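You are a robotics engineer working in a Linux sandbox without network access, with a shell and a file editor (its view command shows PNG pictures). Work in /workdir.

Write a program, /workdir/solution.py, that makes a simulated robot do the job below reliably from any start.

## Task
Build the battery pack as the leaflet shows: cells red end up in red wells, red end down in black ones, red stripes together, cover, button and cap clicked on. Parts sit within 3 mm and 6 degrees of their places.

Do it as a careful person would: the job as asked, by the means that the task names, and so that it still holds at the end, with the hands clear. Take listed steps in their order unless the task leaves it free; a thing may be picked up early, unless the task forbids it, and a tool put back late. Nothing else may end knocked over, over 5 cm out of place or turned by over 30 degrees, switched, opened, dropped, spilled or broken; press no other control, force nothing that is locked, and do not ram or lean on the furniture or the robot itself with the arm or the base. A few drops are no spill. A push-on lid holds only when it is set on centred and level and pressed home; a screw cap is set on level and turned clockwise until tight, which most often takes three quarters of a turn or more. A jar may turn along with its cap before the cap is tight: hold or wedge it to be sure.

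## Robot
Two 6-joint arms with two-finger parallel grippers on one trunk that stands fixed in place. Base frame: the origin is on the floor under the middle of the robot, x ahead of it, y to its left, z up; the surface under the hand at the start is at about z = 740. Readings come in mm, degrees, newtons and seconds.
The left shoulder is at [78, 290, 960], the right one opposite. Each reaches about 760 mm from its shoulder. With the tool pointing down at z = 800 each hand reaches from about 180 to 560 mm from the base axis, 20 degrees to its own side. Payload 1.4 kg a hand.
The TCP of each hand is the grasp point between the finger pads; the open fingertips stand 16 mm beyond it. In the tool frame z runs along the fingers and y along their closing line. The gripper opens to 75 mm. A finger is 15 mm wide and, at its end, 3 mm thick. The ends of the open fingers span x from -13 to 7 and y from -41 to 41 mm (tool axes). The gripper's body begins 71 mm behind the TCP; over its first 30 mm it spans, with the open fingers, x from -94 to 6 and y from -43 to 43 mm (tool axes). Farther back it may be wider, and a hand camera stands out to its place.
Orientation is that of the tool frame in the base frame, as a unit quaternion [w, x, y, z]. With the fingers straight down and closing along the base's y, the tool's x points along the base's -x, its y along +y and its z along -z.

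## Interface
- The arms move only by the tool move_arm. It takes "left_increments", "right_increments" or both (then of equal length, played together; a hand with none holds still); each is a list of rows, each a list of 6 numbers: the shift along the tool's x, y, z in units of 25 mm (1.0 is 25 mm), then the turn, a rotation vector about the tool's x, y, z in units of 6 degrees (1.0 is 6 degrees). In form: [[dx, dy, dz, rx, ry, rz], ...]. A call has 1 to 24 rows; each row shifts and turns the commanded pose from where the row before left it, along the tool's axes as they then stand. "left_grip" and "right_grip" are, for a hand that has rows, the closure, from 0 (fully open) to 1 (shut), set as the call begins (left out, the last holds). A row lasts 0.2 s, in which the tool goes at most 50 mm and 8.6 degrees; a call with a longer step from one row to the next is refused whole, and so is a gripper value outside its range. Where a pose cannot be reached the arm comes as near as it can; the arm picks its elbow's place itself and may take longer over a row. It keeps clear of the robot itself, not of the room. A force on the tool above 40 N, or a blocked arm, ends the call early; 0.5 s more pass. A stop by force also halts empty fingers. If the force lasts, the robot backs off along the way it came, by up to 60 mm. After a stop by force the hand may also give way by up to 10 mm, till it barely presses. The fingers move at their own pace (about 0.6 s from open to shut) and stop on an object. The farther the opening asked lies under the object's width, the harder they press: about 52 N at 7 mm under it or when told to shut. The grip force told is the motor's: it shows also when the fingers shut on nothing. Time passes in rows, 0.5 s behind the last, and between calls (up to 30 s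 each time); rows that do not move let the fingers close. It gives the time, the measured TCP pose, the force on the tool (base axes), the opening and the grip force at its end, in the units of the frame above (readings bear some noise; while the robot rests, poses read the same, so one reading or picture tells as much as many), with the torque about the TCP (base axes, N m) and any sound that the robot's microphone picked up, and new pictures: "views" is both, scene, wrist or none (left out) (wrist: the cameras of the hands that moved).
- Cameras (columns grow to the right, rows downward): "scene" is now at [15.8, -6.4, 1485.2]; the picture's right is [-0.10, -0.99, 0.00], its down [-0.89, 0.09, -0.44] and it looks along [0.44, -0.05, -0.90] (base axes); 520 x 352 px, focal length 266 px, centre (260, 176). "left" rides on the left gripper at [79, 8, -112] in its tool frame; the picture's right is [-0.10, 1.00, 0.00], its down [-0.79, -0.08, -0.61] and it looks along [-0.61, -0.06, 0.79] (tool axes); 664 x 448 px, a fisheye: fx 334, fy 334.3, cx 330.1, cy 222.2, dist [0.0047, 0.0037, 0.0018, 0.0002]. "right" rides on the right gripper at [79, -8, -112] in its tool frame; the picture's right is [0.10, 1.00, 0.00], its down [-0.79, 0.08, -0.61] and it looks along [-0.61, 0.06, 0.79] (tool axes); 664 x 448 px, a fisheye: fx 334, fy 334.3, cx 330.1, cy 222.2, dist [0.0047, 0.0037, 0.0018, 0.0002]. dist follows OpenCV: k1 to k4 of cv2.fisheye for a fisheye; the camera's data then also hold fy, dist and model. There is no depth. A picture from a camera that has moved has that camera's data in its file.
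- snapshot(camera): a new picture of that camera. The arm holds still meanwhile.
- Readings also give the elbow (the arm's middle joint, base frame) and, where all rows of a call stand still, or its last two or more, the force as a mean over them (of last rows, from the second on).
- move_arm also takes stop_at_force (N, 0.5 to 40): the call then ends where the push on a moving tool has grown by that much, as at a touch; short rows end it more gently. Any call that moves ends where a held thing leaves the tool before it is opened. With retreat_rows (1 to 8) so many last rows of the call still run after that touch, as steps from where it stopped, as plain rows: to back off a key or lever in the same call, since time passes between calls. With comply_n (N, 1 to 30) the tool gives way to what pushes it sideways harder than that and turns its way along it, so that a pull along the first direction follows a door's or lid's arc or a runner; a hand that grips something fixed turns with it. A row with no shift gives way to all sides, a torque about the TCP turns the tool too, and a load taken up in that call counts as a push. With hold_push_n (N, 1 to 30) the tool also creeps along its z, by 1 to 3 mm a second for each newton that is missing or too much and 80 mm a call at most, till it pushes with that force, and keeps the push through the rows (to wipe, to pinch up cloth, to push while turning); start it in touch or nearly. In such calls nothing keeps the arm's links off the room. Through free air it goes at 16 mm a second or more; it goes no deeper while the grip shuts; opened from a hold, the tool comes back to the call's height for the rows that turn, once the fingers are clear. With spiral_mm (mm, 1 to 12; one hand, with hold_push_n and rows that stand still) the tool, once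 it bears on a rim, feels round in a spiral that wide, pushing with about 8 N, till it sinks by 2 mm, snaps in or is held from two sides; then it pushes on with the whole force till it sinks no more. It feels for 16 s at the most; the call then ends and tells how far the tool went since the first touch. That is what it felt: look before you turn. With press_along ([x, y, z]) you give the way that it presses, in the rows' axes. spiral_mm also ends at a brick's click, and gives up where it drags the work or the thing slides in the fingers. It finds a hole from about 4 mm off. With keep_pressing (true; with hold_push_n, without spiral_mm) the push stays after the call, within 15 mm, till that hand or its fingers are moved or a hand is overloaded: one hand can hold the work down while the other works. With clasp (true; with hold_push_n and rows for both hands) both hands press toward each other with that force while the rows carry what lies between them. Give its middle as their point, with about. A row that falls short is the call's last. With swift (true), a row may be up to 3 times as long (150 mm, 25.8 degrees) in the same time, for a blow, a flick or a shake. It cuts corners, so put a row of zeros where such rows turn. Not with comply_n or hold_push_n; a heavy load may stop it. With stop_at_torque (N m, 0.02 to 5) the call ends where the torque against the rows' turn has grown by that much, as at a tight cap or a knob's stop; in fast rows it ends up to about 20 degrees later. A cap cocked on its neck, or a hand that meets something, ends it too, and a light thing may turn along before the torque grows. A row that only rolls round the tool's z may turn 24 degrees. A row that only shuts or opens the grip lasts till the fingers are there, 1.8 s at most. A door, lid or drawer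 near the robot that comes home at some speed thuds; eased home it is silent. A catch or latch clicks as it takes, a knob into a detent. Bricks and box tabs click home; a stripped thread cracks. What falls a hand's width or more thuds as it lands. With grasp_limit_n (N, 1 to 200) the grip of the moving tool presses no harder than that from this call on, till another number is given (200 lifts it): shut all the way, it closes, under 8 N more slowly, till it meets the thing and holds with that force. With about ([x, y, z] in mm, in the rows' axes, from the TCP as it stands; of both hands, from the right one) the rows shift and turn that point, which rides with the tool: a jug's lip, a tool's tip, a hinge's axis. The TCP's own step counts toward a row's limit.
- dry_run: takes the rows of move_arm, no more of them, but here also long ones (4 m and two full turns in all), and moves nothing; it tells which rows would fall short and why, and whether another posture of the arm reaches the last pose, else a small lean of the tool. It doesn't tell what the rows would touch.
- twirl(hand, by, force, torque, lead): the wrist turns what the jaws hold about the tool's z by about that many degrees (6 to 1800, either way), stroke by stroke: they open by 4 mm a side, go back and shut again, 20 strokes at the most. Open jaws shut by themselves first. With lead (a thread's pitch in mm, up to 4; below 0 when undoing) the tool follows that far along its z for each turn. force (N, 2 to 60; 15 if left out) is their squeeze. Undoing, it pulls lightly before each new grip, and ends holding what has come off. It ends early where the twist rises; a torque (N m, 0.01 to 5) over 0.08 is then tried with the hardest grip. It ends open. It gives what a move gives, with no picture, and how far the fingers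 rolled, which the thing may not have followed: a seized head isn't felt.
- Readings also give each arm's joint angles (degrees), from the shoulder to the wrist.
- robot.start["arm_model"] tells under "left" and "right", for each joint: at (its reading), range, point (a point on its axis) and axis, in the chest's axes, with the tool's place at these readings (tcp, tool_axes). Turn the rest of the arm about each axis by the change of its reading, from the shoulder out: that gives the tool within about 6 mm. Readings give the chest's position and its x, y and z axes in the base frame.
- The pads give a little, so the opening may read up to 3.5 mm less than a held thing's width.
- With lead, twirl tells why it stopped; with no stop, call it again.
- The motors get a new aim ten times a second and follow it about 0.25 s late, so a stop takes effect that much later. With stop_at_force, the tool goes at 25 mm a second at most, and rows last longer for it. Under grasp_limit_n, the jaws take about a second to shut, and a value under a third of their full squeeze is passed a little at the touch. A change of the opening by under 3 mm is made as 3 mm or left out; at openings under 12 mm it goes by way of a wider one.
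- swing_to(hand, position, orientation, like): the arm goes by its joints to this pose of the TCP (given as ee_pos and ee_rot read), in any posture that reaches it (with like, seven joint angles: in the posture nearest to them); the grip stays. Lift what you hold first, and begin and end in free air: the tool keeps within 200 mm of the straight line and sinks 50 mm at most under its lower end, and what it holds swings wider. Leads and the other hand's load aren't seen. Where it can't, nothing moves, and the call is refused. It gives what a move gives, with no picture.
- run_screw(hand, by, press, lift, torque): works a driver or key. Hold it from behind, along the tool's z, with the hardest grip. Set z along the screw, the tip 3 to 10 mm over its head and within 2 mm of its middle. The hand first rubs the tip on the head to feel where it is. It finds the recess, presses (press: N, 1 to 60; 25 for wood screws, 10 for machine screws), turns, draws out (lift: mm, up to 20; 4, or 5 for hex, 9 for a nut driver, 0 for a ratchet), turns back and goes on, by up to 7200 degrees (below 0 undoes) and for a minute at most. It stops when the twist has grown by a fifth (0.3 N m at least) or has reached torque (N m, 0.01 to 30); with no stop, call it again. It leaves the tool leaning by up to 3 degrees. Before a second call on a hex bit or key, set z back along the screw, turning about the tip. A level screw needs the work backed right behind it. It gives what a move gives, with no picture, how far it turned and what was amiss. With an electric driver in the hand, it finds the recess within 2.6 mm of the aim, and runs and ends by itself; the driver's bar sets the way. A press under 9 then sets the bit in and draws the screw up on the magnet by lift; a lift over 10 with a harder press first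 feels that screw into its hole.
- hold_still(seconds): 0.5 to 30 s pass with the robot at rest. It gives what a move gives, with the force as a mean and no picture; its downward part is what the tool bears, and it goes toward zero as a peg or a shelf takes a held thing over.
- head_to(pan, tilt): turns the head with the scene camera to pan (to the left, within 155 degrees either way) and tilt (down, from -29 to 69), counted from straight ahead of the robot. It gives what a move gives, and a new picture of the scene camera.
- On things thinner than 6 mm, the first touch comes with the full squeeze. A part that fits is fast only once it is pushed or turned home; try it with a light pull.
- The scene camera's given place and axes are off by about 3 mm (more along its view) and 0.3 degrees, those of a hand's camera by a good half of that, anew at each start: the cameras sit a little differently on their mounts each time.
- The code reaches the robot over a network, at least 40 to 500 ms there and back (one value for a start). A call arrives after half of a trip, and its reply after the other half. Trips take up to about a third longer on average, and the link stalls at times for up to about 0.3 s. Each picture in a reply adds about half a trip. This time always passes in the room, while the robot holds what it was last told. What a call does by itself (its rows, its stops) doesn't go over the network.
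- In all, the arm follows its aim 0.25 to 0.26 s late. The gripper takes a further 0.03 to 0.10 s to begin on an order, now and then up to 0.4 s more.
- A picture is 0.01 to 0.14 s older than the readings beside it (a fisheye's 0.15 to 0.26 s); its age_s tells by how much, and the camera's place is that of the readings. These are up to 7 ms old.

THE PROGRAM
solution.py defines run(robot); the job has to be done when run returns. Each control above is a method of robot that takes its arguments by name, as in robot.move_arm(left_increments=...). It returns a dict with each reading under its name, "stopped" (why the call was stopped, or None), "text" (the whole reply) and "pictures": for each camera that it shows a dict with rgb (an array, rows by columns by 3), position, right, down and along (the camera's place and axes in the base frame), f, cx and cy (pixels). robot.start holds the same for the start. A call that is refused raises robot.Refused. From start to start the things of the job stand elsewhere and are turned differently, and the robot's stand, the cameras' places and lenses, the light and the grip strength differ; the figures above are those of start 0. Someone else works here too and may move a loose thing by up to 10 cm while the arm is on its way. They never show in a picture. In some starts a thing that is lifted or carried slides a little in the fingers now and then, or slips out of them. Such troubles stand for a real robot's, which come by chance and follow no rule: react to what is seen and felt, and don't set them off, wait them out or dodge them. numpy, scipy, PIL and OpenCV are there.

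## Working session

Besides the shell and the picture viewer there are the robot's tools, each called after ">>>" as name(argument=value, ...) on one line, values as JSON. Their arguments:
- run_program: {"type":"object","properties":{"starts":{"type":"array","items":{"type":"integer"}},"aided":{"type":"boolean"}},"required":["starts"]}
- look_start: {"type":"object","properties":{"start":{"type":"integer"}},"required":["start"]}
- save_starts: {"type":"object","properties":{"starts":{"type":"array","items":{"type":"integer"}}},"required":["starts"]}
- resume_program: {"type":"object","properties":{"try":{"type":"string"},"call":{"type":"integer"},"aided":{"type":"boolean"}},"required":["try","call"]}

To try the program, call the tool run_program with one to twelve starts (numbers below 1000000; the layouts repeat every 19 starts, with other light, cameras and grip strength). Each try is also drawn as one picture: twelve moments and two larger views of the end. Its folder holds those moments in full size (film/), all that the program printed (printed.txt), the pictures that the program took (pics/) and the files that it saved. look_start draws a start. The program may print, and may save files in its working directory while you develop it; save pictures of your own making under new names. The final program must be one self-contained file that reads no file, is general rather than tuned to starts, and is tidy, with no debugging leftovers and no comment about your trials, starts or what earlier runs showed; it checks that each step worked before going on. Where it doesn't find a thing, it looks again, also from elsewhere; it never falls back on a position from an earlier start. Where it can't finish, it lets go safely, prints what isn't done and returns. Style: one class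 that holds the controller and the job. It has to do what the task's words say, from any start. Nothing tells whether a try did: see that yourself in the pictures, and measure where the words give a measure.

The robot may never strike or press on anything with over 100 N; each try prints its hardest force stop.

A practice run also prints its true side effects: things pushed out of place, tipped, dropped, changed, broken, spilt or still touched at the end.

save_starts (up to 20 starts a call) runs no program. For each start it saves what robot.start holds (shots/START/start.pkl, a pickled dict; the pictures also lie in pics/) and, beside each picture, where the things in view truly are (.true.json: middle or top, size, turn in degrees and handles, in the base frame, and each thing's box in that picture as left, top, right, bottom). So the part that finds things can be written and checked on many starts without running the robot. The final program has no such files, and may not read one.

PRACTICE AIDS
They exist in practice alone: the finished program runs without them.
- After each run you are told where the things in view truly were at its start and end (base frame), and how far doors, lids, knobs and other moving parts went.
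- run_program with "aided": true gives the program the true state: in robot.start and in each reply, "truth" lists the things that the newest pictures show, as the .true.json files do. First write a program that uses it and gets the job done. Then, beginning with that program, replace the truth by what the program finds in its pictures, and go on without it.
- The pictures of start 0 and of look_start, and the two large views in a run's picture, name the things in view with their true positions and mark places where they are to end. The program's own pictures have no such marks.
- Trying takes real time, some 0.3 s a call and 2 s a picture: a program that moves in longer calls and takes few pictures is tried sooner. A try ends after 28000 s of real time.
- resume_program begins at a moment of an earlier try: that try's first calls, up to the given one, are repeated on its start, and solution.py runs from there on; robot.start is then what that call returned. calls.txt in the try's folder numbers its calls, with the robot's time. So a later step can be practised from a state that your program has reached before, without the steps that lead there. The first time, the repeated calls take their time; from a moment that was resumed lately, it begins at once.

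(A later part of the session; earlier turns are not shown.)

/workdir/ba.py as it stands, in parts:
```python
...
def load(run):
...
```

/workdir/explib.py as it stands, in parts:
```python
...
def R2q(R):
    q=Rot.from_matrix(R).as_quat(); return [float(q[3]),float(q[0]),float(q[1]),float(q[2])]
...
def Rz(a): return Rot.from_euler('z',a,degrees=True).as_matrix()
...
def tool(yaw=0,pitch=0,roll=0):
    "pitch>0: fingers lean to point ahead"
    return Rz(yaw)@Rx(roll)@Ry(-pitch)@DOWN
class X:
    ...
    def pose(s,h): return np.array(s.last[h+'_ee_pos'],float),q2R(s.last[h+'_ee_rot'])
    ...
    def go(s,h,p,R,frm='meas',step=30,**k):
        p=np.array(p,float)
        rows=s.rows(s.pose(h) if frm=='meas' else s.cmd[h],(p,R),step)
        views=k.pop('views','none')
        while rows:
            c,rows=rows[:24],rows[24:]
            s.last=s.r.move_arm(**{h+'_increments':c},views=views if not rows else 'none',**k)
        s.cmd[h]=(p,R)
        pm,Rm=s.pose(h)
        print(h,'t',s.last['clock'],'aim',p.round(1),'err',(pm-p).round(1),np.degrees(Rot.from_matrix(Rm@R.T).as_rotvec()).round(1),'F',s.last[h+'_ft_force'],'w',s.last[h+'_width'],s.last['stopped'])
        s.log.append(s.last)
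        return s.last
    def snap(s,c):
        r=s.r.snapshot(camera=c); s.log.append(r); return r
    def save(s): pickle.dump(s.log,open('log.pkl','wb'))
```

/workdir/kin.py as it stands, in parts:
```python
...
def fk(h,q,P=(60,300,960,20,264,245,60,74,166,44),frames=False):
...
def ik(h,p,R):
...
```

View /workdir/v/a.png

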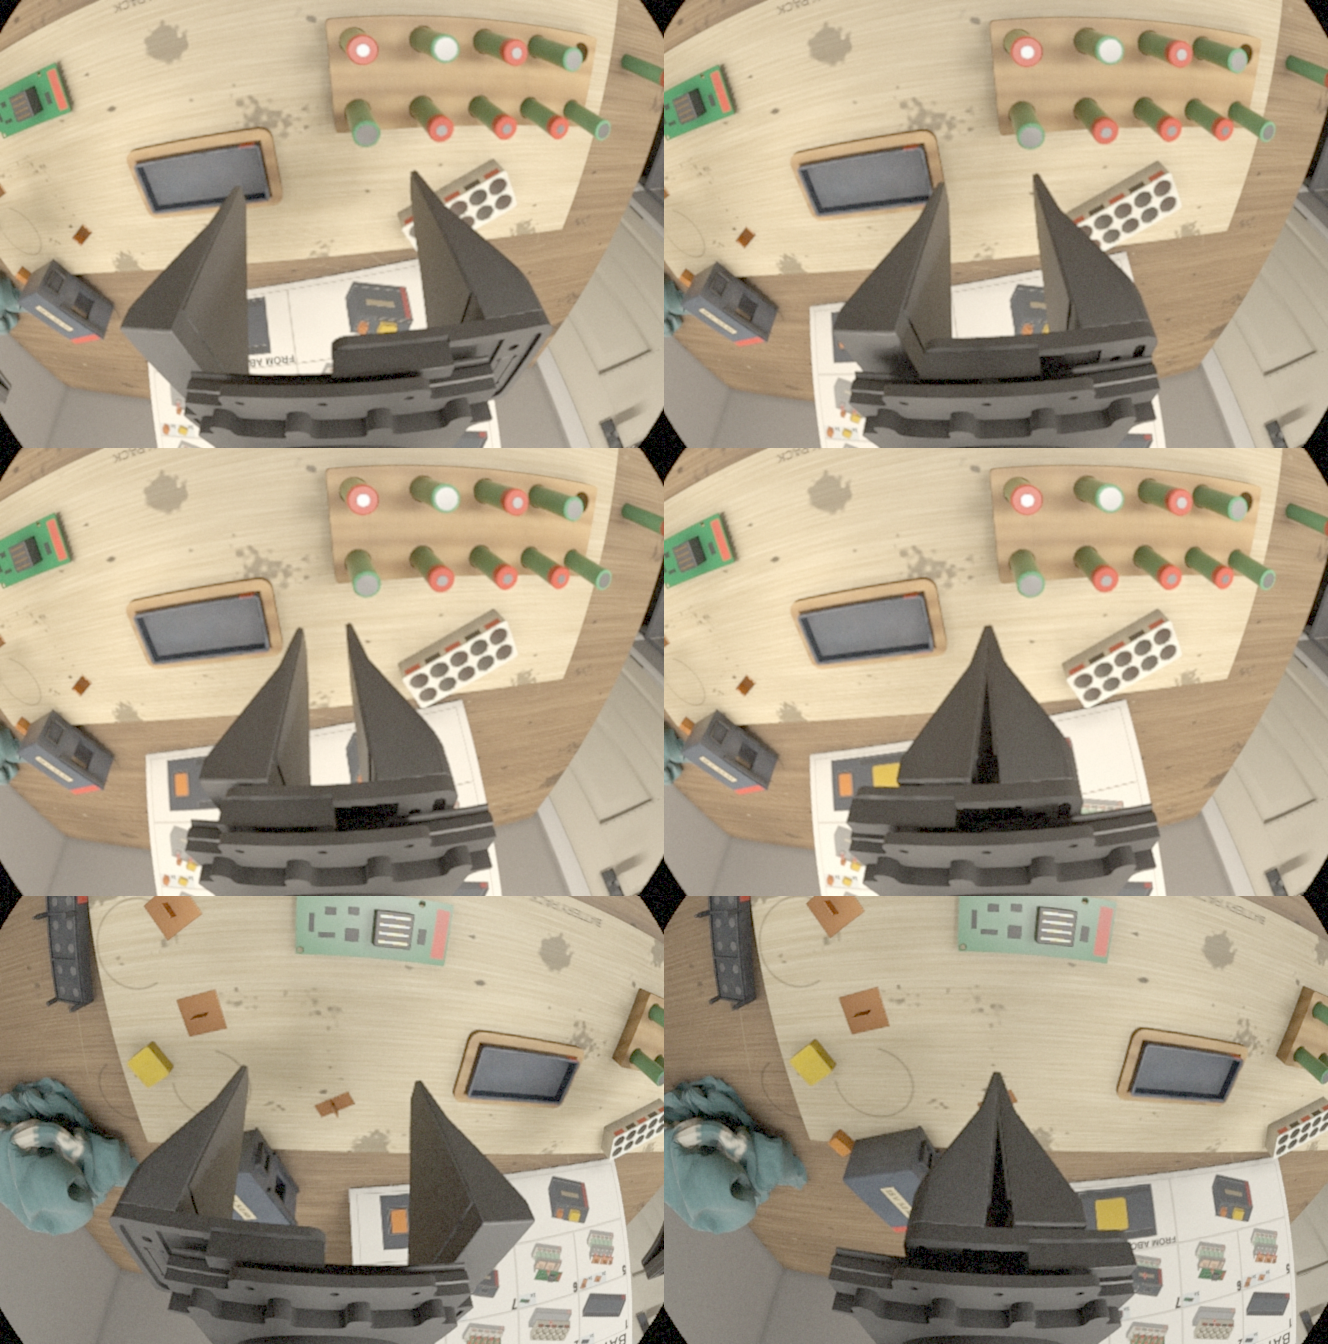

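```bash
cd /workdir && python - <<'E'
import cv2,numpy as np,pickle
L=pickle.load(open('runs/005_start8/log.pkl','rb'))
for i,r in enumerate(L[:9]): print(i,r.get('left_width'),r.get('right_width'),list(r.get('pictures',{})))
def g(i,h):
    return L[i]['pictures'][h]['rgb'][...,::-1]
def big(i,h,x0,y0,x1,y1,s):
    im=g(i,h)[y0:y1,x0:x1]; im=(255*np.clip(im/160.,0,1)**.6).astype('u1')
    im=cv2.resize(im,None,fx=s,fy=s,interpolation=cv2.INTER_CUBIC)
    for x in range((x0//20+1)*20,x1,20): cv2.line(im,(int((x-x0+.5)*s),0),(int((x-x0+.5)*s),8),(0,0,255)); cv2.putText(im,str(x),(int((x-x0)*s)-10,20),0,.4,(0,0,255))
    for y in range((y0//20+1)*20,y1,20): cv2.line(im,(0,int((y-y0+.5)*s)),(8,int((y-y0+.5)*s)),(0,0,255)); cv2.putText(im,str(y),(10,int((y-y0+.5)*s)+4),0,.4,(0,0,255))
    return im
cv2.imwrite('v/a.png',np.vstack([big(2,'left',110,160,560,400,3.2),big(5,'left',110,160,560,400,3.2)]))
E
```

```text
0 75.1 75.1 []
1 75.1 75.1 []
2 75.1 75.1 ['right', 'left']
3 55.9 55.9 ['right', 'left']
4 38.1 38.1 ['right', 'left']
5 18.1 18.1 ['right', 'left']
6 8.1 8.1 ['right', 'left']
7 0.0 0.0 ['right', 'left']
8 38.1 0.0 []
```

View /workdir/v/a.png

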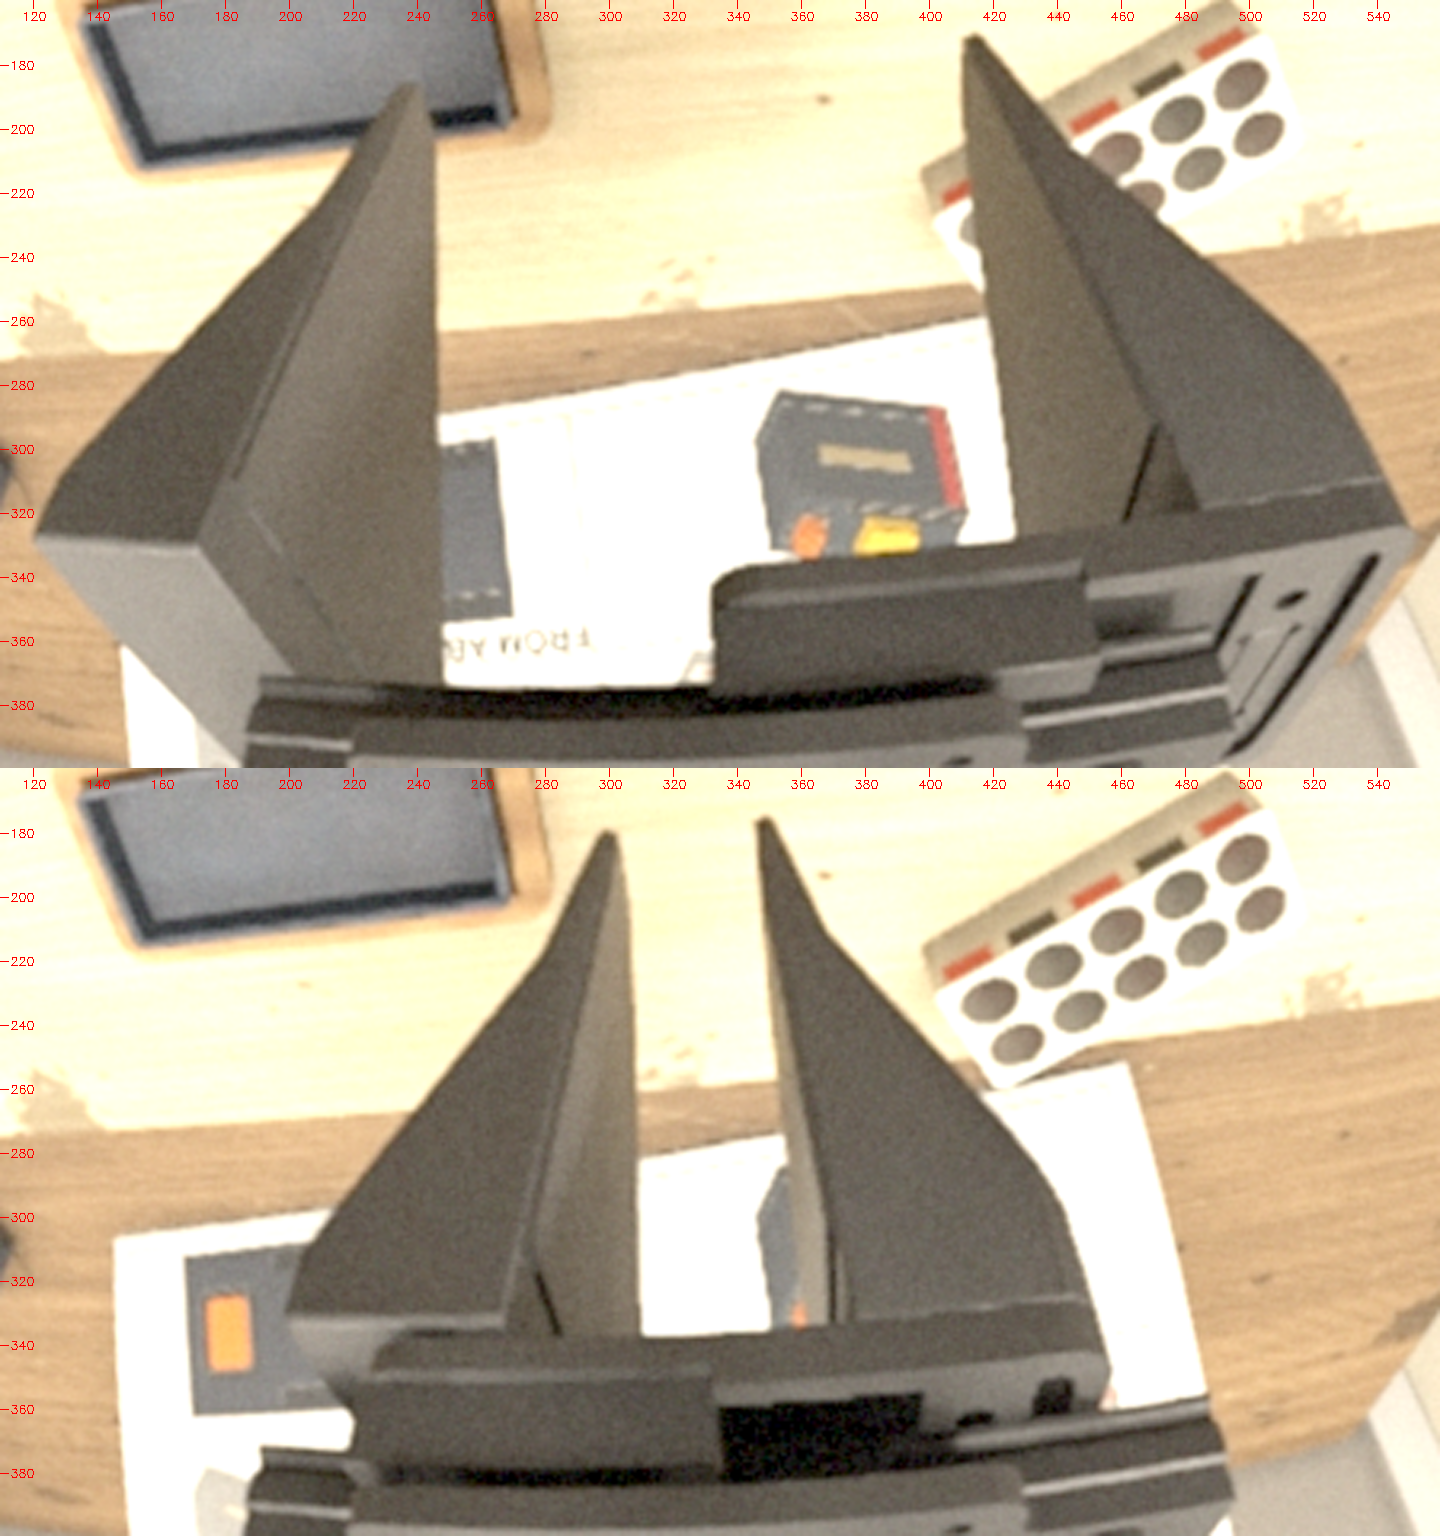

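```bash
cd /workdir && python -c "import mujoco" 2>&1 | tail -1; cat > st.py <<'E'
import pickle,numpy as np
from kin import *
np.set_printoptions(suppress=True,precision=2,linewidth=220,sign=' ',floatmode='fixed')
S=pickle.load(open('runs/005_start8/steps.pkl','rb'))
print(S[80][2]['text'][:1500])
from scipy.spatial.transform import Rotation as Rot
for k in (72,120):
    p0=S[k][1][0]
    for h,(p,R),r in S[k:k+24:1]:
        Q=r[h+'_ee_rot'];Rm=Rot.from_quat([*Q[1:],Q[0]]).as_matrix()
        q=np.delete(r[h+'_joint angles'],2)
        _,_,F=fk(h,q,frames=True);pm=np.array(r[h+'_ee_pos'])
        tau=np.array([np.cross(a,pm-o)@r[h+'_ft_force']/1000+a@r[h+'_moment'] for o,a in F])
        print((p-p0).round().astype(int),'q',q-np.delete(S[k][2][h+'_joint angles'],2),'q-c',(q-ik(h,p,R)),'tau',tau)
E
python st.py
```

```text
clock: 110.5
left_ee_pos: [250.1, 308.8, 971.4]
left_ee_rot: [0.003, -0.077, 0.997, 0.001]
left_ft_force: [0.8, -0.4, 0.1]
left_moment: [0.0, -0.04, -0.03]
left_width: 75.1
left_finger_force: 0.1
left_joint angles: [-3.8, -8.5, 0.0, 114.4, 73.9, 90.1, 5.1]
left_elbow: [40.9, 299.1, 1221.1]
right_ee_pos: [503.7, -101.1, 898.7]
right_ee_rot: [0.064, -0.639, 0.765, 0.054]
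right_ft_force: [1.4, 1.2, 0.7]
right_moment: [-0.02, 0.0, 0.02]
right_width: 75.1
right_finger_force: 0.0
right_joint angles: [25.6, 55.9, 0.0, 39.7, 78.8, 82.2, -53.7]
right_elbow: [274.8, -196.9, 1108.1]
right joints allow a turn about the tool's z of: [30.0, -60.0]
chest position: [-0.1, 0.0, 960.0]
chest axes: [[1.0, 0.0, 0.0], [0.0, 1.0, 0.0], [0.0, 0.0, 1.0]]
head pan, tilt: [5.4, 63.6]
[ 0  0  0] q [ 0.00  0.00  0.00  0.00  0.00  0.00] q-c [-0.09 -0.50  0.41 -0.02  0.30  0.20] tau [-0.07  1.10  2.06  1.96 -0.04  0.31]
[ 1  0  0] q [ 0.00  0.50 -0.90  0.30  0.00  0.00] q-c [-0.04 -0.42  0.28 -0.09  0.30  0.25] tau [-0.14  0.67  1.75  1.88  0.08  0.23]
[ 2  0  0] q [-0.10  1.00 -2.00  0.70  0.00 -0.10] q-c [-0.09 -0.34 -0.02 -0.06  0.31  0.20] tau [ 0.01  0.46  0.73  0.66  0.00  0.12]
[ 3  0  0] q [-0.10  1.30 -2.50  1.00  0.00 -0.10] q-c [-0.04 -0.48  0.30 -0.15  0.31  0.25] tau [-0.34  0.28  0.51  0.51  0.11  0.08]
[ 4  0  0] q [-0.10  2.10 -4.00  1.70  0.00 -0.10] q-c [ 0.01 -0.13 -0.36  0.15  0.32  0.30] tau [ 0.02  0.73  0.91  0.73 -0.01  0.16]
[ 5  0  0] q [-0.20  2.20 -4.20  1.80  0.00 -0.10] q-c [-0.04 -0.50  0.32 -0.17  0.32  0.35] tau [-0.01  0.45  0.49  0.35  0.02  0.05]
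[ 4  0  0] q [-0.20  2.20 -4.20  1.80  0.00 -0.10] q-c [-0.09 -0.03 -0.56  0.25  0.32  0.30] tau [ 0.22  0.05  0.29  0.38 -0.09  0.12]
[ 3  0  0] q [-0.10  2.10 -3.50  1.50  0.00 -0.10] q-c [-0.04  0.32 -0.70  0.35  0.31  0.25] tau [ 0.31 -0.49 -0.77 -0.71 -0.07 -0.08]
[ 2  0  0] q [-0.10  2.00 -3.00  1.40  0.00 -0.10] q-c [-0.09  0.66 -1.02  0.64  0.31  0.20] tau [ 0.27 -0.43 -0.54 -0.43 -0.06 -0.07]
[ 1  0  0] q [ 0.00  1.70 -2.20  1.00  0.00 -0.10] q-c [-0.04  0.78 -1.02  0.61  0.30  0.15] tau [-0.07 -1.01 -2.07 -2.08  0.11 -0.34]
[ 0  0  0] q [ 0.00  0.90 -0.70  0.40  0.00 -0.10] q-c [-0.09  0.40 -0.29  0.38  0.30  0.10] tau [-0.07 -0.54 -0.70 -0.54  0.10 -0.10]
[-1  0  0] q [ 0.00  0.90 -0.60  0.20  0.00 -0.10] q-c [-0.14  0.80 -0.94  0.53  0.29  0.04] tau [-0.40  0.17 -0.41 -0.67  0.18 -0.12]
[-2  0  0] q [ 0.00  0.40  0.40 -0.20  0.00 -0.10] q-c [-0.19  0.70 -0.67  0.48  0.29 -0.01] tau [ 0.18 -0.56 -0.51 -0.26 -0.01 -0.04]
[-3  0  0] q [ 0.10 -0.10  1.30 -0.70  0.00 -0.10] q-c [-0.14  0.59 -0.49  0.31  0.28 -0.06] tau [ 0.02  0.11 -0.32 -0.50  0.02 -0.08]
[-4  0  0] q [ 0.10 -0.70  2.30 -1.10 -0.10 -0.10] q-c [-0.19  0.37 -0.19  0.24  0.18 -0.11] tau [-0.63 -1.29 -2.25 -2.03  0.30 -0.37]
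[-5  0  0] q [ 0.20 -1.10  3.00 -1.50 -0.10  0.00] q-c [-0.14  0.34 -0.17  0.16  0.17 -0.06] tau [-0.15 -0.67 -0.99 -0.79  0.13 -0.15]
[-2  0  0] q [ 0.00 -0.70  1.50 -0.90 -0.10 -0.10] q-c [-0.19 -0.40  0.43 -0.22  0.19 -0.01] tau [ 0.09  1.36  2.06  1.73 -0.09  0.31]
[ 1  0  0] q [ 0.10  0.40 -0.70  0.20 -0.10 -0.10] q-c [ 0.06 -0.52  0.48 -0.19  0.20  0.15] tau [-0.11  1.34  2.10  1.86 -0.01  0.32]
[-2  0  0] q [ 0.10  0.10  0.90 -0.50 -0.10  0.00] q-c [-0.09  0.40 -0.17  0.18  0.19  0.09] tau [-0.04 -0.82 -1.13 -0.91  0.05 -0.14]
[ 1  0  0] q [ 0.00  0.40 -0.90  0.30 -0.10 -0.10] q-c [-0.04 -0.52  0.28 -0.09  0.20  0.15] tau [-0.22  0.57  1.04  0.98  0.04  0.14]
[-2  0  0] q [ 0.20 -0.10  0.90 -0.50 -0.10  0.00] q-c [ 0.01  0.20 -0.17  0.18  0.19  0.09] tau [-0.23 -0.96 -2.01 -1.97  0.09 -0.29]
[-5  0  0] q [ 0.20 -1.00  3.00 -1.60 -0.10  0.00] q-c [-0.14  0.44 -0.17  0.06  0.17 -0.06] tau [ 0.08 -0.35 -0.80 -0.80 -0.00 -0.12]
[ 5  0  0] q [ 0.00  1.70 -3.60  1.50 -0.10 -0.20] q-c [ 0.16 -1.00  0.92 -0.47  0.22  0.25] tau [ 0.35  0.80  1.24  1.13 -0.15  0.23]
[-5  0  0] q [ 0.20 -1.10  3.40 -1.80  0.00  0.10] q-c [-0.14  0.34  0.23 -0.14  0.27  0.04] tau [-0.00 -1.15 -2.30 -2.15  0.01 -0.34]
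[ 0  0  0] q [ 0.00  0.00  0.00  0.00  0.00  0.00] q-c [ 0.18  0.37  0.60 -0.21  0.21  0.16] tau [-0.08  0.26  0.00 -0.19  0.06 -0.05]
[ 0  0  1] q [ 0.00  0.10 -0.90  0.40  0.00  0.00] q-c [ 0.18  0.44 -0.00 -0.07  0.21  0.16] tau [ 0.31  0.13  0.09  0.01 -0.14  0.05]
[ 0  0  2] q [ 0.00  0.10 -1.00  0.60  0.00  0.00] q-c [ 0.18  0.40  0.19 -0.13  0.21  0.16] tau [ 0.22  0.41  0.32  0.11 -0.09  0.05]
[ 0  0  3] q [ 0.00  0.10 -1.00  0.70  0.00  0.00] q-c [ 0.18  0.36  0.50 -0.29  0.21  0.16] tau [ 0.33 -0.04  0.00  0.03 -0.11  0.03]
[ 0  0  4] q [ 0.00  0.10 -1.20  0.90  0.00  0.00] q-c [ 0.18  0.31  0.61 -0.35  0.21  0.16] tau [ 0.29  0.09  0.09  0.04 -0.10  0.00]
[ 0  0  5] q [-0.10  0.10 -1.90  1.40  0.00  0.00] q-c [ 0.08  0.27  0.22 -0.12  0.21  0.16] tau [ 0.40  0.97  1.13  0.77 -0.18  0.14]
[ 0  0  4] q [-0.10  0.10 -1.90  1.30  0.00  0.00] q-c [ 0.08  0.31 -0.09  0.05  0.21  0.16] tau [ 0.31  0.28  0.23  0.09 -0.09  0.07]
[ 0  0  3] q [-0.10  0.10 -1.80  1.20  0.00  0.00] q-c [ 0.08  0.36 -0.30  0.21  0.21  0.16] tau [ 0.13 -0.02 -0.04 -0.04 -0.05 -0.04]
[ 0  0  2] q [-0.10  0.00 -1.10  0.80  0.00  0.00] q-c [ 0.08  0.30  0.09  0.07  0.21  0.16] tau [ 0.07  0.45  0.77  0.66 -0.01  0.12]
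[ 0  0  1] q [-0.10 -0.10 -1.10  0.70  0.00  0.00] q-c [ 0.08  0.24 -0.20  0.23  0.21  0.16] tau [ 0.43 -0.02 -0.29 -0.35 -0.17 -0.05]
[ 0  0  0] q [-0.10 -0.10 -1.10  0.60  0.00  0.00] q-c [ 0.08  0.27 -0.50  0.39  0.21  0.16] tau [ 0.16 -0.36 -0.44 -0.30 -0.03 -0.02]
[ 0  0 -1] q [-0.10 -0.10 -0.30  0.10  0.00  0.00] q-c [ 0.08  0.31  0.01  0.15  0.21  0.16] tau [ 0.42 -0.21 -0.59 -0.61 -0.10 -0.08]
[ 0  0 -2] q [-0.10 -0.10 -0.20  0.00  0.00  0.00] q-c [ 0.08  0.34 -0.18  0.30  0.21  0.16] tau [ 0.12 -0.24 -0.60 -0.60 -0.01 -0.12]
[ 0  0 -3] q [-0.10 -0.10 -0.20 -0.10  0.00  0.00] q-c [ 0.08  0.37 -0.46  0.45  0.21  0.16] tau [ 0.68  0.10 -0.27 -0.41 -0.22  0.01]
[ 0  0 -4] q [ 0.00 -0.20  0.30 -0.60  0.00  0.00] q-c [ 0.18  0.30 -0.24  0.21  0.21  0.16] tau [-0.08 -0.76 -1.97 -1.97  0.07 -0.32]
[ 0  0 -5] q [-0.10 -0.20  0.50 -0.80  0.00  0.00] q-c [ 0.08  0.33 -0.32  0.26  0.21  0.16] tau [-0.07 -0.73 -0.91 -0.63  0.10 -0.10]
[ 0  0 -2] q [-0.10 -0.30  0.50 -0.60  0.00  0.00] q-c [ 0.08  0.14  0.52 -0.30  0.21  0.16] tau [ 0.23  0.38 -0.01 -0.28 -0.09 -0.02]
[ 0  0  1] q [-0.10 -0.30 -0.50  0.20  0.00  0.00] q-c [ 0.08  0.04  0.40 -0.27  0.21  0.16] tau [-0.39 -0.66 -1.94 -2.02  0.17 -0.32]
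[ 0  0 -2] q [-0.10 -0.30 -0.20 -0.20  0.00  0.00] q-c [ 0.08  0.14 -0.18  0.10  0.21  0.16] tau [-0.01 -0.34 -0.30 -0.14  0.03 -0.00]
[ 0  0  1] q [-0.20 -0.20 -0.60  0.40  0.00  0.00] q-c [-0.02  0.14  0.30 -0.07  0.21  0.16] tau [ 0.50  1.08  1.81  1.55 -0.26  0.33]
[ 0  0 -2] q [-0.10 -0.30 -0.20 -0.20  0.00  0.00] q-c [ 0.08  0.14 -0.18  0.10  0.21  0.16] tau [-0.31  0.04 -0.07 -0.10  0.12  0.01]
[ 0  0 -5] q [-0.10 -0.30  0.90 -1.00  0.00  0.00] q-c [ 0.08  0.23  0.08  0.06  0.21  0.16] tau [ 0.28 -0.24 -0.60 -0.59 -0.10 -0.05]
[ 0  0  5] q [-0.10 -0.10 -1.90  1.30  0.00  0.00] q-c [ 0.08  0.07  0.22 -0.22  0.21  0.16] tau [-0.21  0.12  0.52  0.59  0.04  0.09]
[ 0  0 -5] q [ 0.00 -0.30  0.60 -0.70  0.00  0.00] q-c [ 0.18  0.23 -0.22  0.36  0.21  0.16] tau [-0.10  0.40  0.96  0.95  0.05  0.12]
```

```bash
cd /workdir && python - <<'E'
import json,glob,numpy as np
for s in range(19):
    T={}
    for f in glob.glob(f'shots/{s}/pics/*.true.json'):
        d=json.load(open(f))
        if s==0 and 'scene' in f: print(str(d)[:700])
        d=d if isinstance(d,list) else d.get('things',d)
        for t in d: T[(t['name'],tuple(t.get('middle',t.get('top'))))]=t
    pcb=[k[1] for k in T if 'circuit' in k[0]][0]
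    print(s,'nest',pcb[0]+115,pcb[1]+165,' '.join(f"{k[0].split()[-1][:3]}{tuple(int(v) for v in k[1])}".replace(' ','') for k in T if 'lithium' not in k[0] and 'circuit' not in k[0]))
E
```

```text
{'time_s': 0.0, 'things': [{'name': 'cell cradle', 'centre': [415.0, 82.0, 764.0], 'size': [112.0, 48.0, 25.0], 'yaw': -69.0, 'tilt': 0, 'foot_top_z': [752.0, 777.0], 'box': [200, 152, 237, 182]}, {'name': 'lithium cell', 'centre': [243.0, 83.0, 784.0], 'size': [18.0, 18.0, 65.0], 'yaw': -112.0, 'tilt': 0, 'foot_top_z': [752.0, 817.0], 'box': [213, 212, 223, 225]}, {'name': 'lithium cell', 'centre': [338.0, 84.0, 784.0], 'size': [18.0, 18.0, 65.0], 'yaw': -90.0, 'tilt': 180, 'foot_top_z': [752.0, 817.0], 'box': [212, 179, 221, 192]}, {'name': 'lithium cell', 'centre': [284.0, 134.0, 784.0], 'size': [18.0, 18.0, 65.0], 'yaw': -90.0, 'tilt': 180, 'foot_top_z': [752.0, 817.0], 'box': [194, 199,Traceback (most recent call last):
  File "<stdin>", line 8, in <module>
TypeError: 'NoneType' object is not iterable
```

```bash
cd /workdir && cat kin.py explib.py > solution.py && sed -i "s/^        print(h,'t'/        if 0: print(h,'t'/" solution.py && cat >> solution.py <<'E'
def run(robot):
    x=X(robot); steps=[]
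    def rec(tag,h): steps.append((tag,h,x.cmd[h],{k:v for k,v in x.last.items() if k not in('truth','pictures')}))
    def go(h,p,R,**k): x.go(h,p,R,frm='cmd',**k)
    def swing(h,p,R):
        t=x.last['clock']
        x.last=robot.swing_to(hand=h,position=[float(v) for v in p],orientation=R2q(R)); x.cmd[h]=(np.array(p,float),R); rec('swing',h)
        print('swing',round(x.last['clock']-t,1),(x.pose(h)[0]-p).round(1))
    H=np.array([[0,0,1.],[1,0,0],[0,1,0]]).T
    swing('left',[380,170,900],tool(0,0))
    swing('right',[380,-30,870],H)
    for yaw,g in ((0,0),(-90,0),(-90,.76),(-90,1),(-45,0),(-130,0),(80,0)):
        go('left',[380,110,890],tool(yaw,0),left_grip=g); x.last=robot.move_arm(left_increments=[[0]*6]*4); x.log.append(x.last); x.snap('right')
    swing('left',[330,200,930],tool(0,0))
    swing('right',[300,-250,950],tool(0,0))
    x.save()
    for h,p,R in (('left',[400,90,850],tool(-30,0)),('left',[480,40,850],tool(-90,0))):
        p=np.array(p,float)
        swing(h,p+[0,0,25],R)
        for st in (2.5,6.3,13):
            for off in ([0,0],[0,0],[1,0],[0,1],[-1,-1]):
                o=np.r_[off,0]
                go(h,p+o+[0,0,25],R); go(h,p+o,R,step=st); rec(f'down{st}',h)
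            go(h,p+o-[0,0,4],R); rec('more4',h)
            go(h,p+o-[0,0,8],R); rec('more4',h)
            go(h,p+o-[0,0,16],R,step=4.1); rec('more8',h)
        for j in (3,4,0,5,2,1):
            for d in (.2,.2,.2,.2,-.2,-.2,-.2,-.2,-.2,-.2,.4):
                if j in(1,2): d*=1.5
                q=ik(h,*x.cmd[h]); q[j]+=d
                go(h,*fk(h,q)); rec(f'j{j+1}',h)
        for d in ([0,0,25],[0,0,0],[2,0,0],[2,2,0]): swing(h,p+d,R)
    pickle.dump(steps,open('steps.pkl','wb'))
    h='left'; p=np.array([330,20,790.]); R=tool(-30,0)
    go(h,p+[0,0,60],R,left_grip=1); go(h,p,R)
    for k in range(14):
        go(h,p-[0,0,3*(k+1)],R,views='wrist' if k%3==0 else 'none'); rec('press',h)
        if x.last['stopped'] or x.last['left_ft_force'][2]>30: break
    go(h,p,R); rec('up',h)
    for k in range(2):
        go(h,p-[0,0,40],R,step=4,stop_at_force=6+6*k); rec('guard',h); print(x.last['stopped'])
        x.last=robot.move_arm(left_increments=[[0,0,-.4,0,0,0]]*3); rec('back',h)
        swing(h,p,R)
    pickle.dump(steps,open('steps.pkl','wb')); x.save()
E
python - <<'E'
import sys; sys.path.insert(0,'/workdir')
from kin import *
H=np.array([[0,0,1.],[1,0,0],[0,1,0]]).T
print(np.linalg.det(H),ik('right',[380,-30,870],H))
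from explib import tool
for y in(0,-90,-130,80): print(ik('left',[380,110,890],tool(y)))
print(ik('left',[480,40,875],tool(-90)))
E
```

```text
1.0 [  18.00416161   63.41201317  128.89615187 -102.30816505   18.00416161
  180.        ]
[27.56356933 32.97131959 82.5660059  64.46267451 90.         27.56356933]
[ 36.17613806  29.80151349  87.50654889  62.69193762  90.
 -53.82386194]
[ 37.483105    23.63285552  96.67984035  59.68730412  90.
 -92.516895  ]
[ 24.11570219  21.82809005  99.24752582  58.92438413  90.
 104.11570219]
None
```

>>> run_program(starts=[8])

```text
start 8: the program crashed; ended at 1 s after 2 calls; force stops 0; side effects: none; picture: runs/006_start8/film.png
truly, at the start (base frame, mm): cell cradle middle [444.0, 280.0, 764.0], turned -60.0 degrees; lithium cell middle [284.0, 184.0, 784.0], turned -90.0 degrees; lithium cell middle [338.0, 184.0, 784.0], turned -90.0 degrees; lithium cell middle [284.0, 234.0, 784.0], turned -90.0 degrees; lithium cell middle [338.0, 234.0, 784.0], turned -90.0 degrees; lithium cell middle [284.0, 284.0, 784.0], turned -90.0 degrees; lithium cell middle [338.0, 284.0, 784.0], turned -90.0 degrees; lithium cell middle [284.0, 334.0, 784.0], turned -90.0 degrees; lithium cell middle [338.0, 334.0, 784.0], turned -90.0 degrees; lithium cell middle [287.0, 483.0, 772.0], turned -123.0 degrees; lithium cell middle [338.0, 384.0, 784.0], turned -90.0 degrees; contact carrier middle [271.0, -389.0, 761.0], turned -9.0 degrees; narrow bus bar middle [438.0, -140.0, 759.0], turned -150.0 degrees; wide bus bar middle [347.0, -258.0, 759.0], turned 102.0 degrees; wide bus bar middle [256.0, -275.0, 759.0], turned -149.0 degrees; circuit board middle [271.0, -121.0, 770.0], turned -90.0 degrees
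truly, at the end (base frame, mm): cell cradle middle [444.0, 280.0, 764.0], turned -60.0 degrees; lithium cell middle [284.0, 184.0, 784.0], turned -90.0 degrees; lithium cell middle [338.0, 184.0, 784.0], turned -90.0 degrees; lithium cell middle [284.0, 234.0, 784.0], turned -90.0 degrees; lithium cell middle [338.0, 234.0, 784.0], turned -90.0 degrees; lithium cell middle [284.0, 284.0, 784.0], turned -90.0 degrees; lithium cell middle [338.0, 284.0, 784.0], turned -90.0 degrees; lithium cell middle [284.0, 334.0, 784.0], turned -90.0 degrees; lithium cell middle [338.0, 334.0, 784.0], turned -90.0 degrees; lithium cell middle [287.0, 483.0, 772.0], turned -123.0 degrees; lithium cell middle [338.0, 384.0, 784.0], turned -90.0 degrees; contact carrier middle [271.0, -389.0, 761.0], turned -9.0 degrees; narrow bus bar middle [438.0, -140.0, 759.0], turned -150.0 degrees; wide bus bar middle [347.0, -258.0, 759.0], turned 102.0 degrees; wide bus bar middle [256.0, -275.0, 759.0], turned -149.0 degrees; circuit board middle [271.0, -121.0, 770.0], turned -90.0 degrees
swing 0.9 [-1.7  1.6 -1.9]
Traceback (most recent call last):
  File "solution.py", line 82, in run
    swing('right',[380,-30,870],H)
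    ~~~~~^^^^^^^^^^^^^^^^^^^^^^^^^
  File "solution.py", line 78, in swing
    x.last=robot.swing_to(hand=h,position=[float(v) for v in p],orientation=R2q(R)); x.cmd[h]=(np.array(p,float),R); rec('swing',h)
           ~~~~~~~~~~~~~~^^^^^^^^^^^^^^^^^^^^^^^^^^^^^^^^^^^^^^^^^^^^^^^^^^^^^^^^^^
Refused: it found no way there; nothing moved
```

```bash
cd /workdir && python - <<'E'
from kin import *
from explib import *
for pit in (45,60,70):
  for roll in (0,-90,90):
    R=tool(70,pit)@Rz(roll); print(pit,roll,ik('right',[370,0,870],R),R[:,0].round(1),R[:,2].round(1))
for p in ([470,60,875],[450,60,875],[450,80,875]): print(ik('left',p,tool(-90)))
E
```

```text
45 0 [ 37.97320721  16.873695   119.973017     2.86200314  67.9763127
 -23.86025028] [-0.2 -0.7 -0.7] [ 0.2  0.7 -0.7]
45 -90 [  41.86110323   12.30573991  135.40171408   -9.11352429   70.51992232
 -110.71546417] [ 0.9 -0.3 -0. ] [ 0.2  0.7 -0.7]
45 90 [ 2.93017949e+01  2.14662040e+01  1.21469996e+02 -1.03958856e-01
  6.25427662e+01  5.86933194e+01] [-0.9  0.3 -0. ] [ 0.2  0.7 -0.7]
60 0 [ 34.66601862  15.35470623 134.17008455 -24.23717064  59.94318676
 -19.51764169] [-0.2 -0.5 -0.9] [ 0.3  0.8 -0.5]
60 -90 [  39.34879782   16.80657585  146.97264787  -39.91311951   63.79981387
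 -106.50469317] [ 0.9 -0.3 -0. ] [ 0.3  0.8 -0.5]
60 90 [ 26.37846174  24.15578875 132.71637109 -28.29834834  53.31153229
  64.52210234] [-0.9  0.3 -0. ] [ 0.3  0.8 -0.5]
70 0 [ 32.62086121  18.83302825 141.67108773 -45.89472236  55.2166614
 -14.64379483] [-0.1 -0.3 -0.9] [ 0.3  0.9 -0.3]
70 -90 [  38.04206804   25.65659088  151.73988098  -64.17766519   60.17345244
 -102.04452384] [ 0.9 -0.3 -0. ] [ 0.3  0.9 -0.3]
70 90 [ 24.90707105  30.3138456  137.71071156 -50.75034987  48.2762452
  71.06129573] [-0.9  0.3 -0. ] [ 0.3  0.9 -0.3]
[ 34.70968454  59.460634    39.55788307  80.98148293  90.
 -55.29031546]
[ 36.06229918  52.78817914  52.03061819  75.18120267  90.
 -53.93770082]
[ 34.09497795  49.03861235  58.82917754  72.13221011  90.
 -55.90502205]
```

```bash
cd /workdir && sed -i "s/swing('right',\[380,-30,870\],H)/swing('right',[350,-60,915],tool(70,60))/; s/\[380,110,890\],tool(yaw,0)/[400,95,850],tool(yaw,0)/; s/,(80,0)):/,(70,0)):/; s/('left',\[480,40,850\],tool(-90,0))/('left',[465,60,850],tool(-90,0))/" solution.py && grep -n "swing('right'\|400,95\|465" solution.py
```

```text
82:    swing('right',[350,-60,915],tool(70,60))
84:        go('left',[400,95,850],tool(yaw,0),left_grip=g); x.last=robot.move_arm(left_increments=[[0]*6]*4); x.log.append(x.last); x.snap('right')
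86:    swing('right',[300,-250,950],tool(0,0))
88:    for h,p,R in (('left',[400,90,850],tool(-30,0)),('left',[465,60,850],tool(-90,0))):
```

>>> run_program(starts=[8], aided=true)

```text
start 8: the program ran to its end; ended at 263 s after 268 calls; force stops 0; side effects: none; picture: runs/007_start8/film.png
truly, at the start (base frame, mm): cell cradle middle [444.0, 280.0, 764.0], turned -60.0 degrees; lithium cell middle [284.0, 184.0, 784.0], turned -90.0 degrees; lithium cell middle [338.0, 184.0, 784.0], turned -90.0 degrees; lithium cell middle [284.0, 234.0, 784.0], turned -90.0 degrees; lithium cell middle [338.0, 234.0, 784.0], turned -90.0 degrees; lithium cell middle [284.0, 284.0, 784.0], turned -90.0 degrees; lithium cell middle [338.0, 284.0, 784.0], turned -90.0 degrees; lithium cell middle [284.0, 334.0, 784.0], turned -90.0 degrees; lithium cell middle [338.0, 334.0, 784.0], turned -90.0 degrees; lithium cell middle [287.0, 483.0, 772.0], turned -123.0 degrees; lithium cell middle [338.0, 384.0, 784.0], turned -90.0 degrees; contact carrier middle [271.0, -389.0, 761.0], turned -9.0 degrees; narrow bus bar middle [438.0, -140.0, 759.0], turned -150.0 degrees; wide bus bar middle [347.0, -258.0, 759.0], turned 102.0 degrees; wide bus bar middle [256.0, -275.0, 759.0], turned -149.0 degrees; circuit board middle [271.0, -121.0, 770.0], turned -90.0 degrees
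truly, at the end (base frame, mm): cell cradle middle [444.0, 280.0, 764.0], turned -60.0 degrees; lithium cell middle [284.0, 184.0, 784.0], turned -90.0 degrees; lithium cell middle [338.0, 184.0, 784.0], turned -90.0 degrees; lithium cell middle [284.0, 234.0, 784.0], turned -90.0 degrees; lithium cell middle [338.0, 234.0, 784.0], turned -90.0 degrees; lithium cell middle [284.0, 284.0, 784.0], turned -90.0 degrees; lithium cell middle [338.0, 284.0, 784.0], turned -90.0 degrees; lithium cell middle [338.0, 334.0, 784.0], turned -90.0 degrees; lithium cell middle [287.0, 483.0, 772.0], turned -123.0 degrees; lithium cell middle [338.0, 384.0, 784.0], turned -90.0 degrees; contact carrier middle [271.0, -389.0, 761.0], turned -9.0 degrees; narrow bus bar middle [438.0, -140.0, 759.0], turned -150.0 degrees; wide bus bar middle [347.0, -258.0, 759.0], turned 102.0 degrees; wide bus bar middle [256.0, -275.0, 759.0], turned -149.0 degrees; circuit board middle [271.0, -121.0, 770.0], turned -90.0 degrees; pack cover middle [539.0, -233.0, 776.0], turned -162.0 degrees
swing 1.0 [-1.6  1.3 -1.8]
swing 1.3 [1.9 0.8 1. ]
swing 1.8 [ 0.5 -0.5 -1.1]
swing 1.3 [-1.4 -0.4 -0.7]
swing 1.1 [-0.5 -0.3  0.5]
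swing 0.9 [-0.5  0.7 -3.6]
swing 0.8 [ 1.4 -0.3  3.5]
swing 0.8 [-0.9  0.7  0.7]
swing 0.8 [-0.4 -1.2  0.5]
swing 1.2 [0.5 0.3 2.3]
swing 0.9 [-0.3 -0.1 -1.5]
swing 0.9 [-0.2  0.2 -0.5]
swing 0.8 [-0.8 -0.5  0.8]
swing 0.8 [ 0.1 -1.4  1. ]
stopped in row 9 (left hand): the force on the tool changed by as much as was asked; the commanded pose now lies on the row's line, as far along as the tool got
swing 0.8 [ 2.1 -0.3  2.8]
None
swing 0.8 [-1.4  0.8 -3.3]
```

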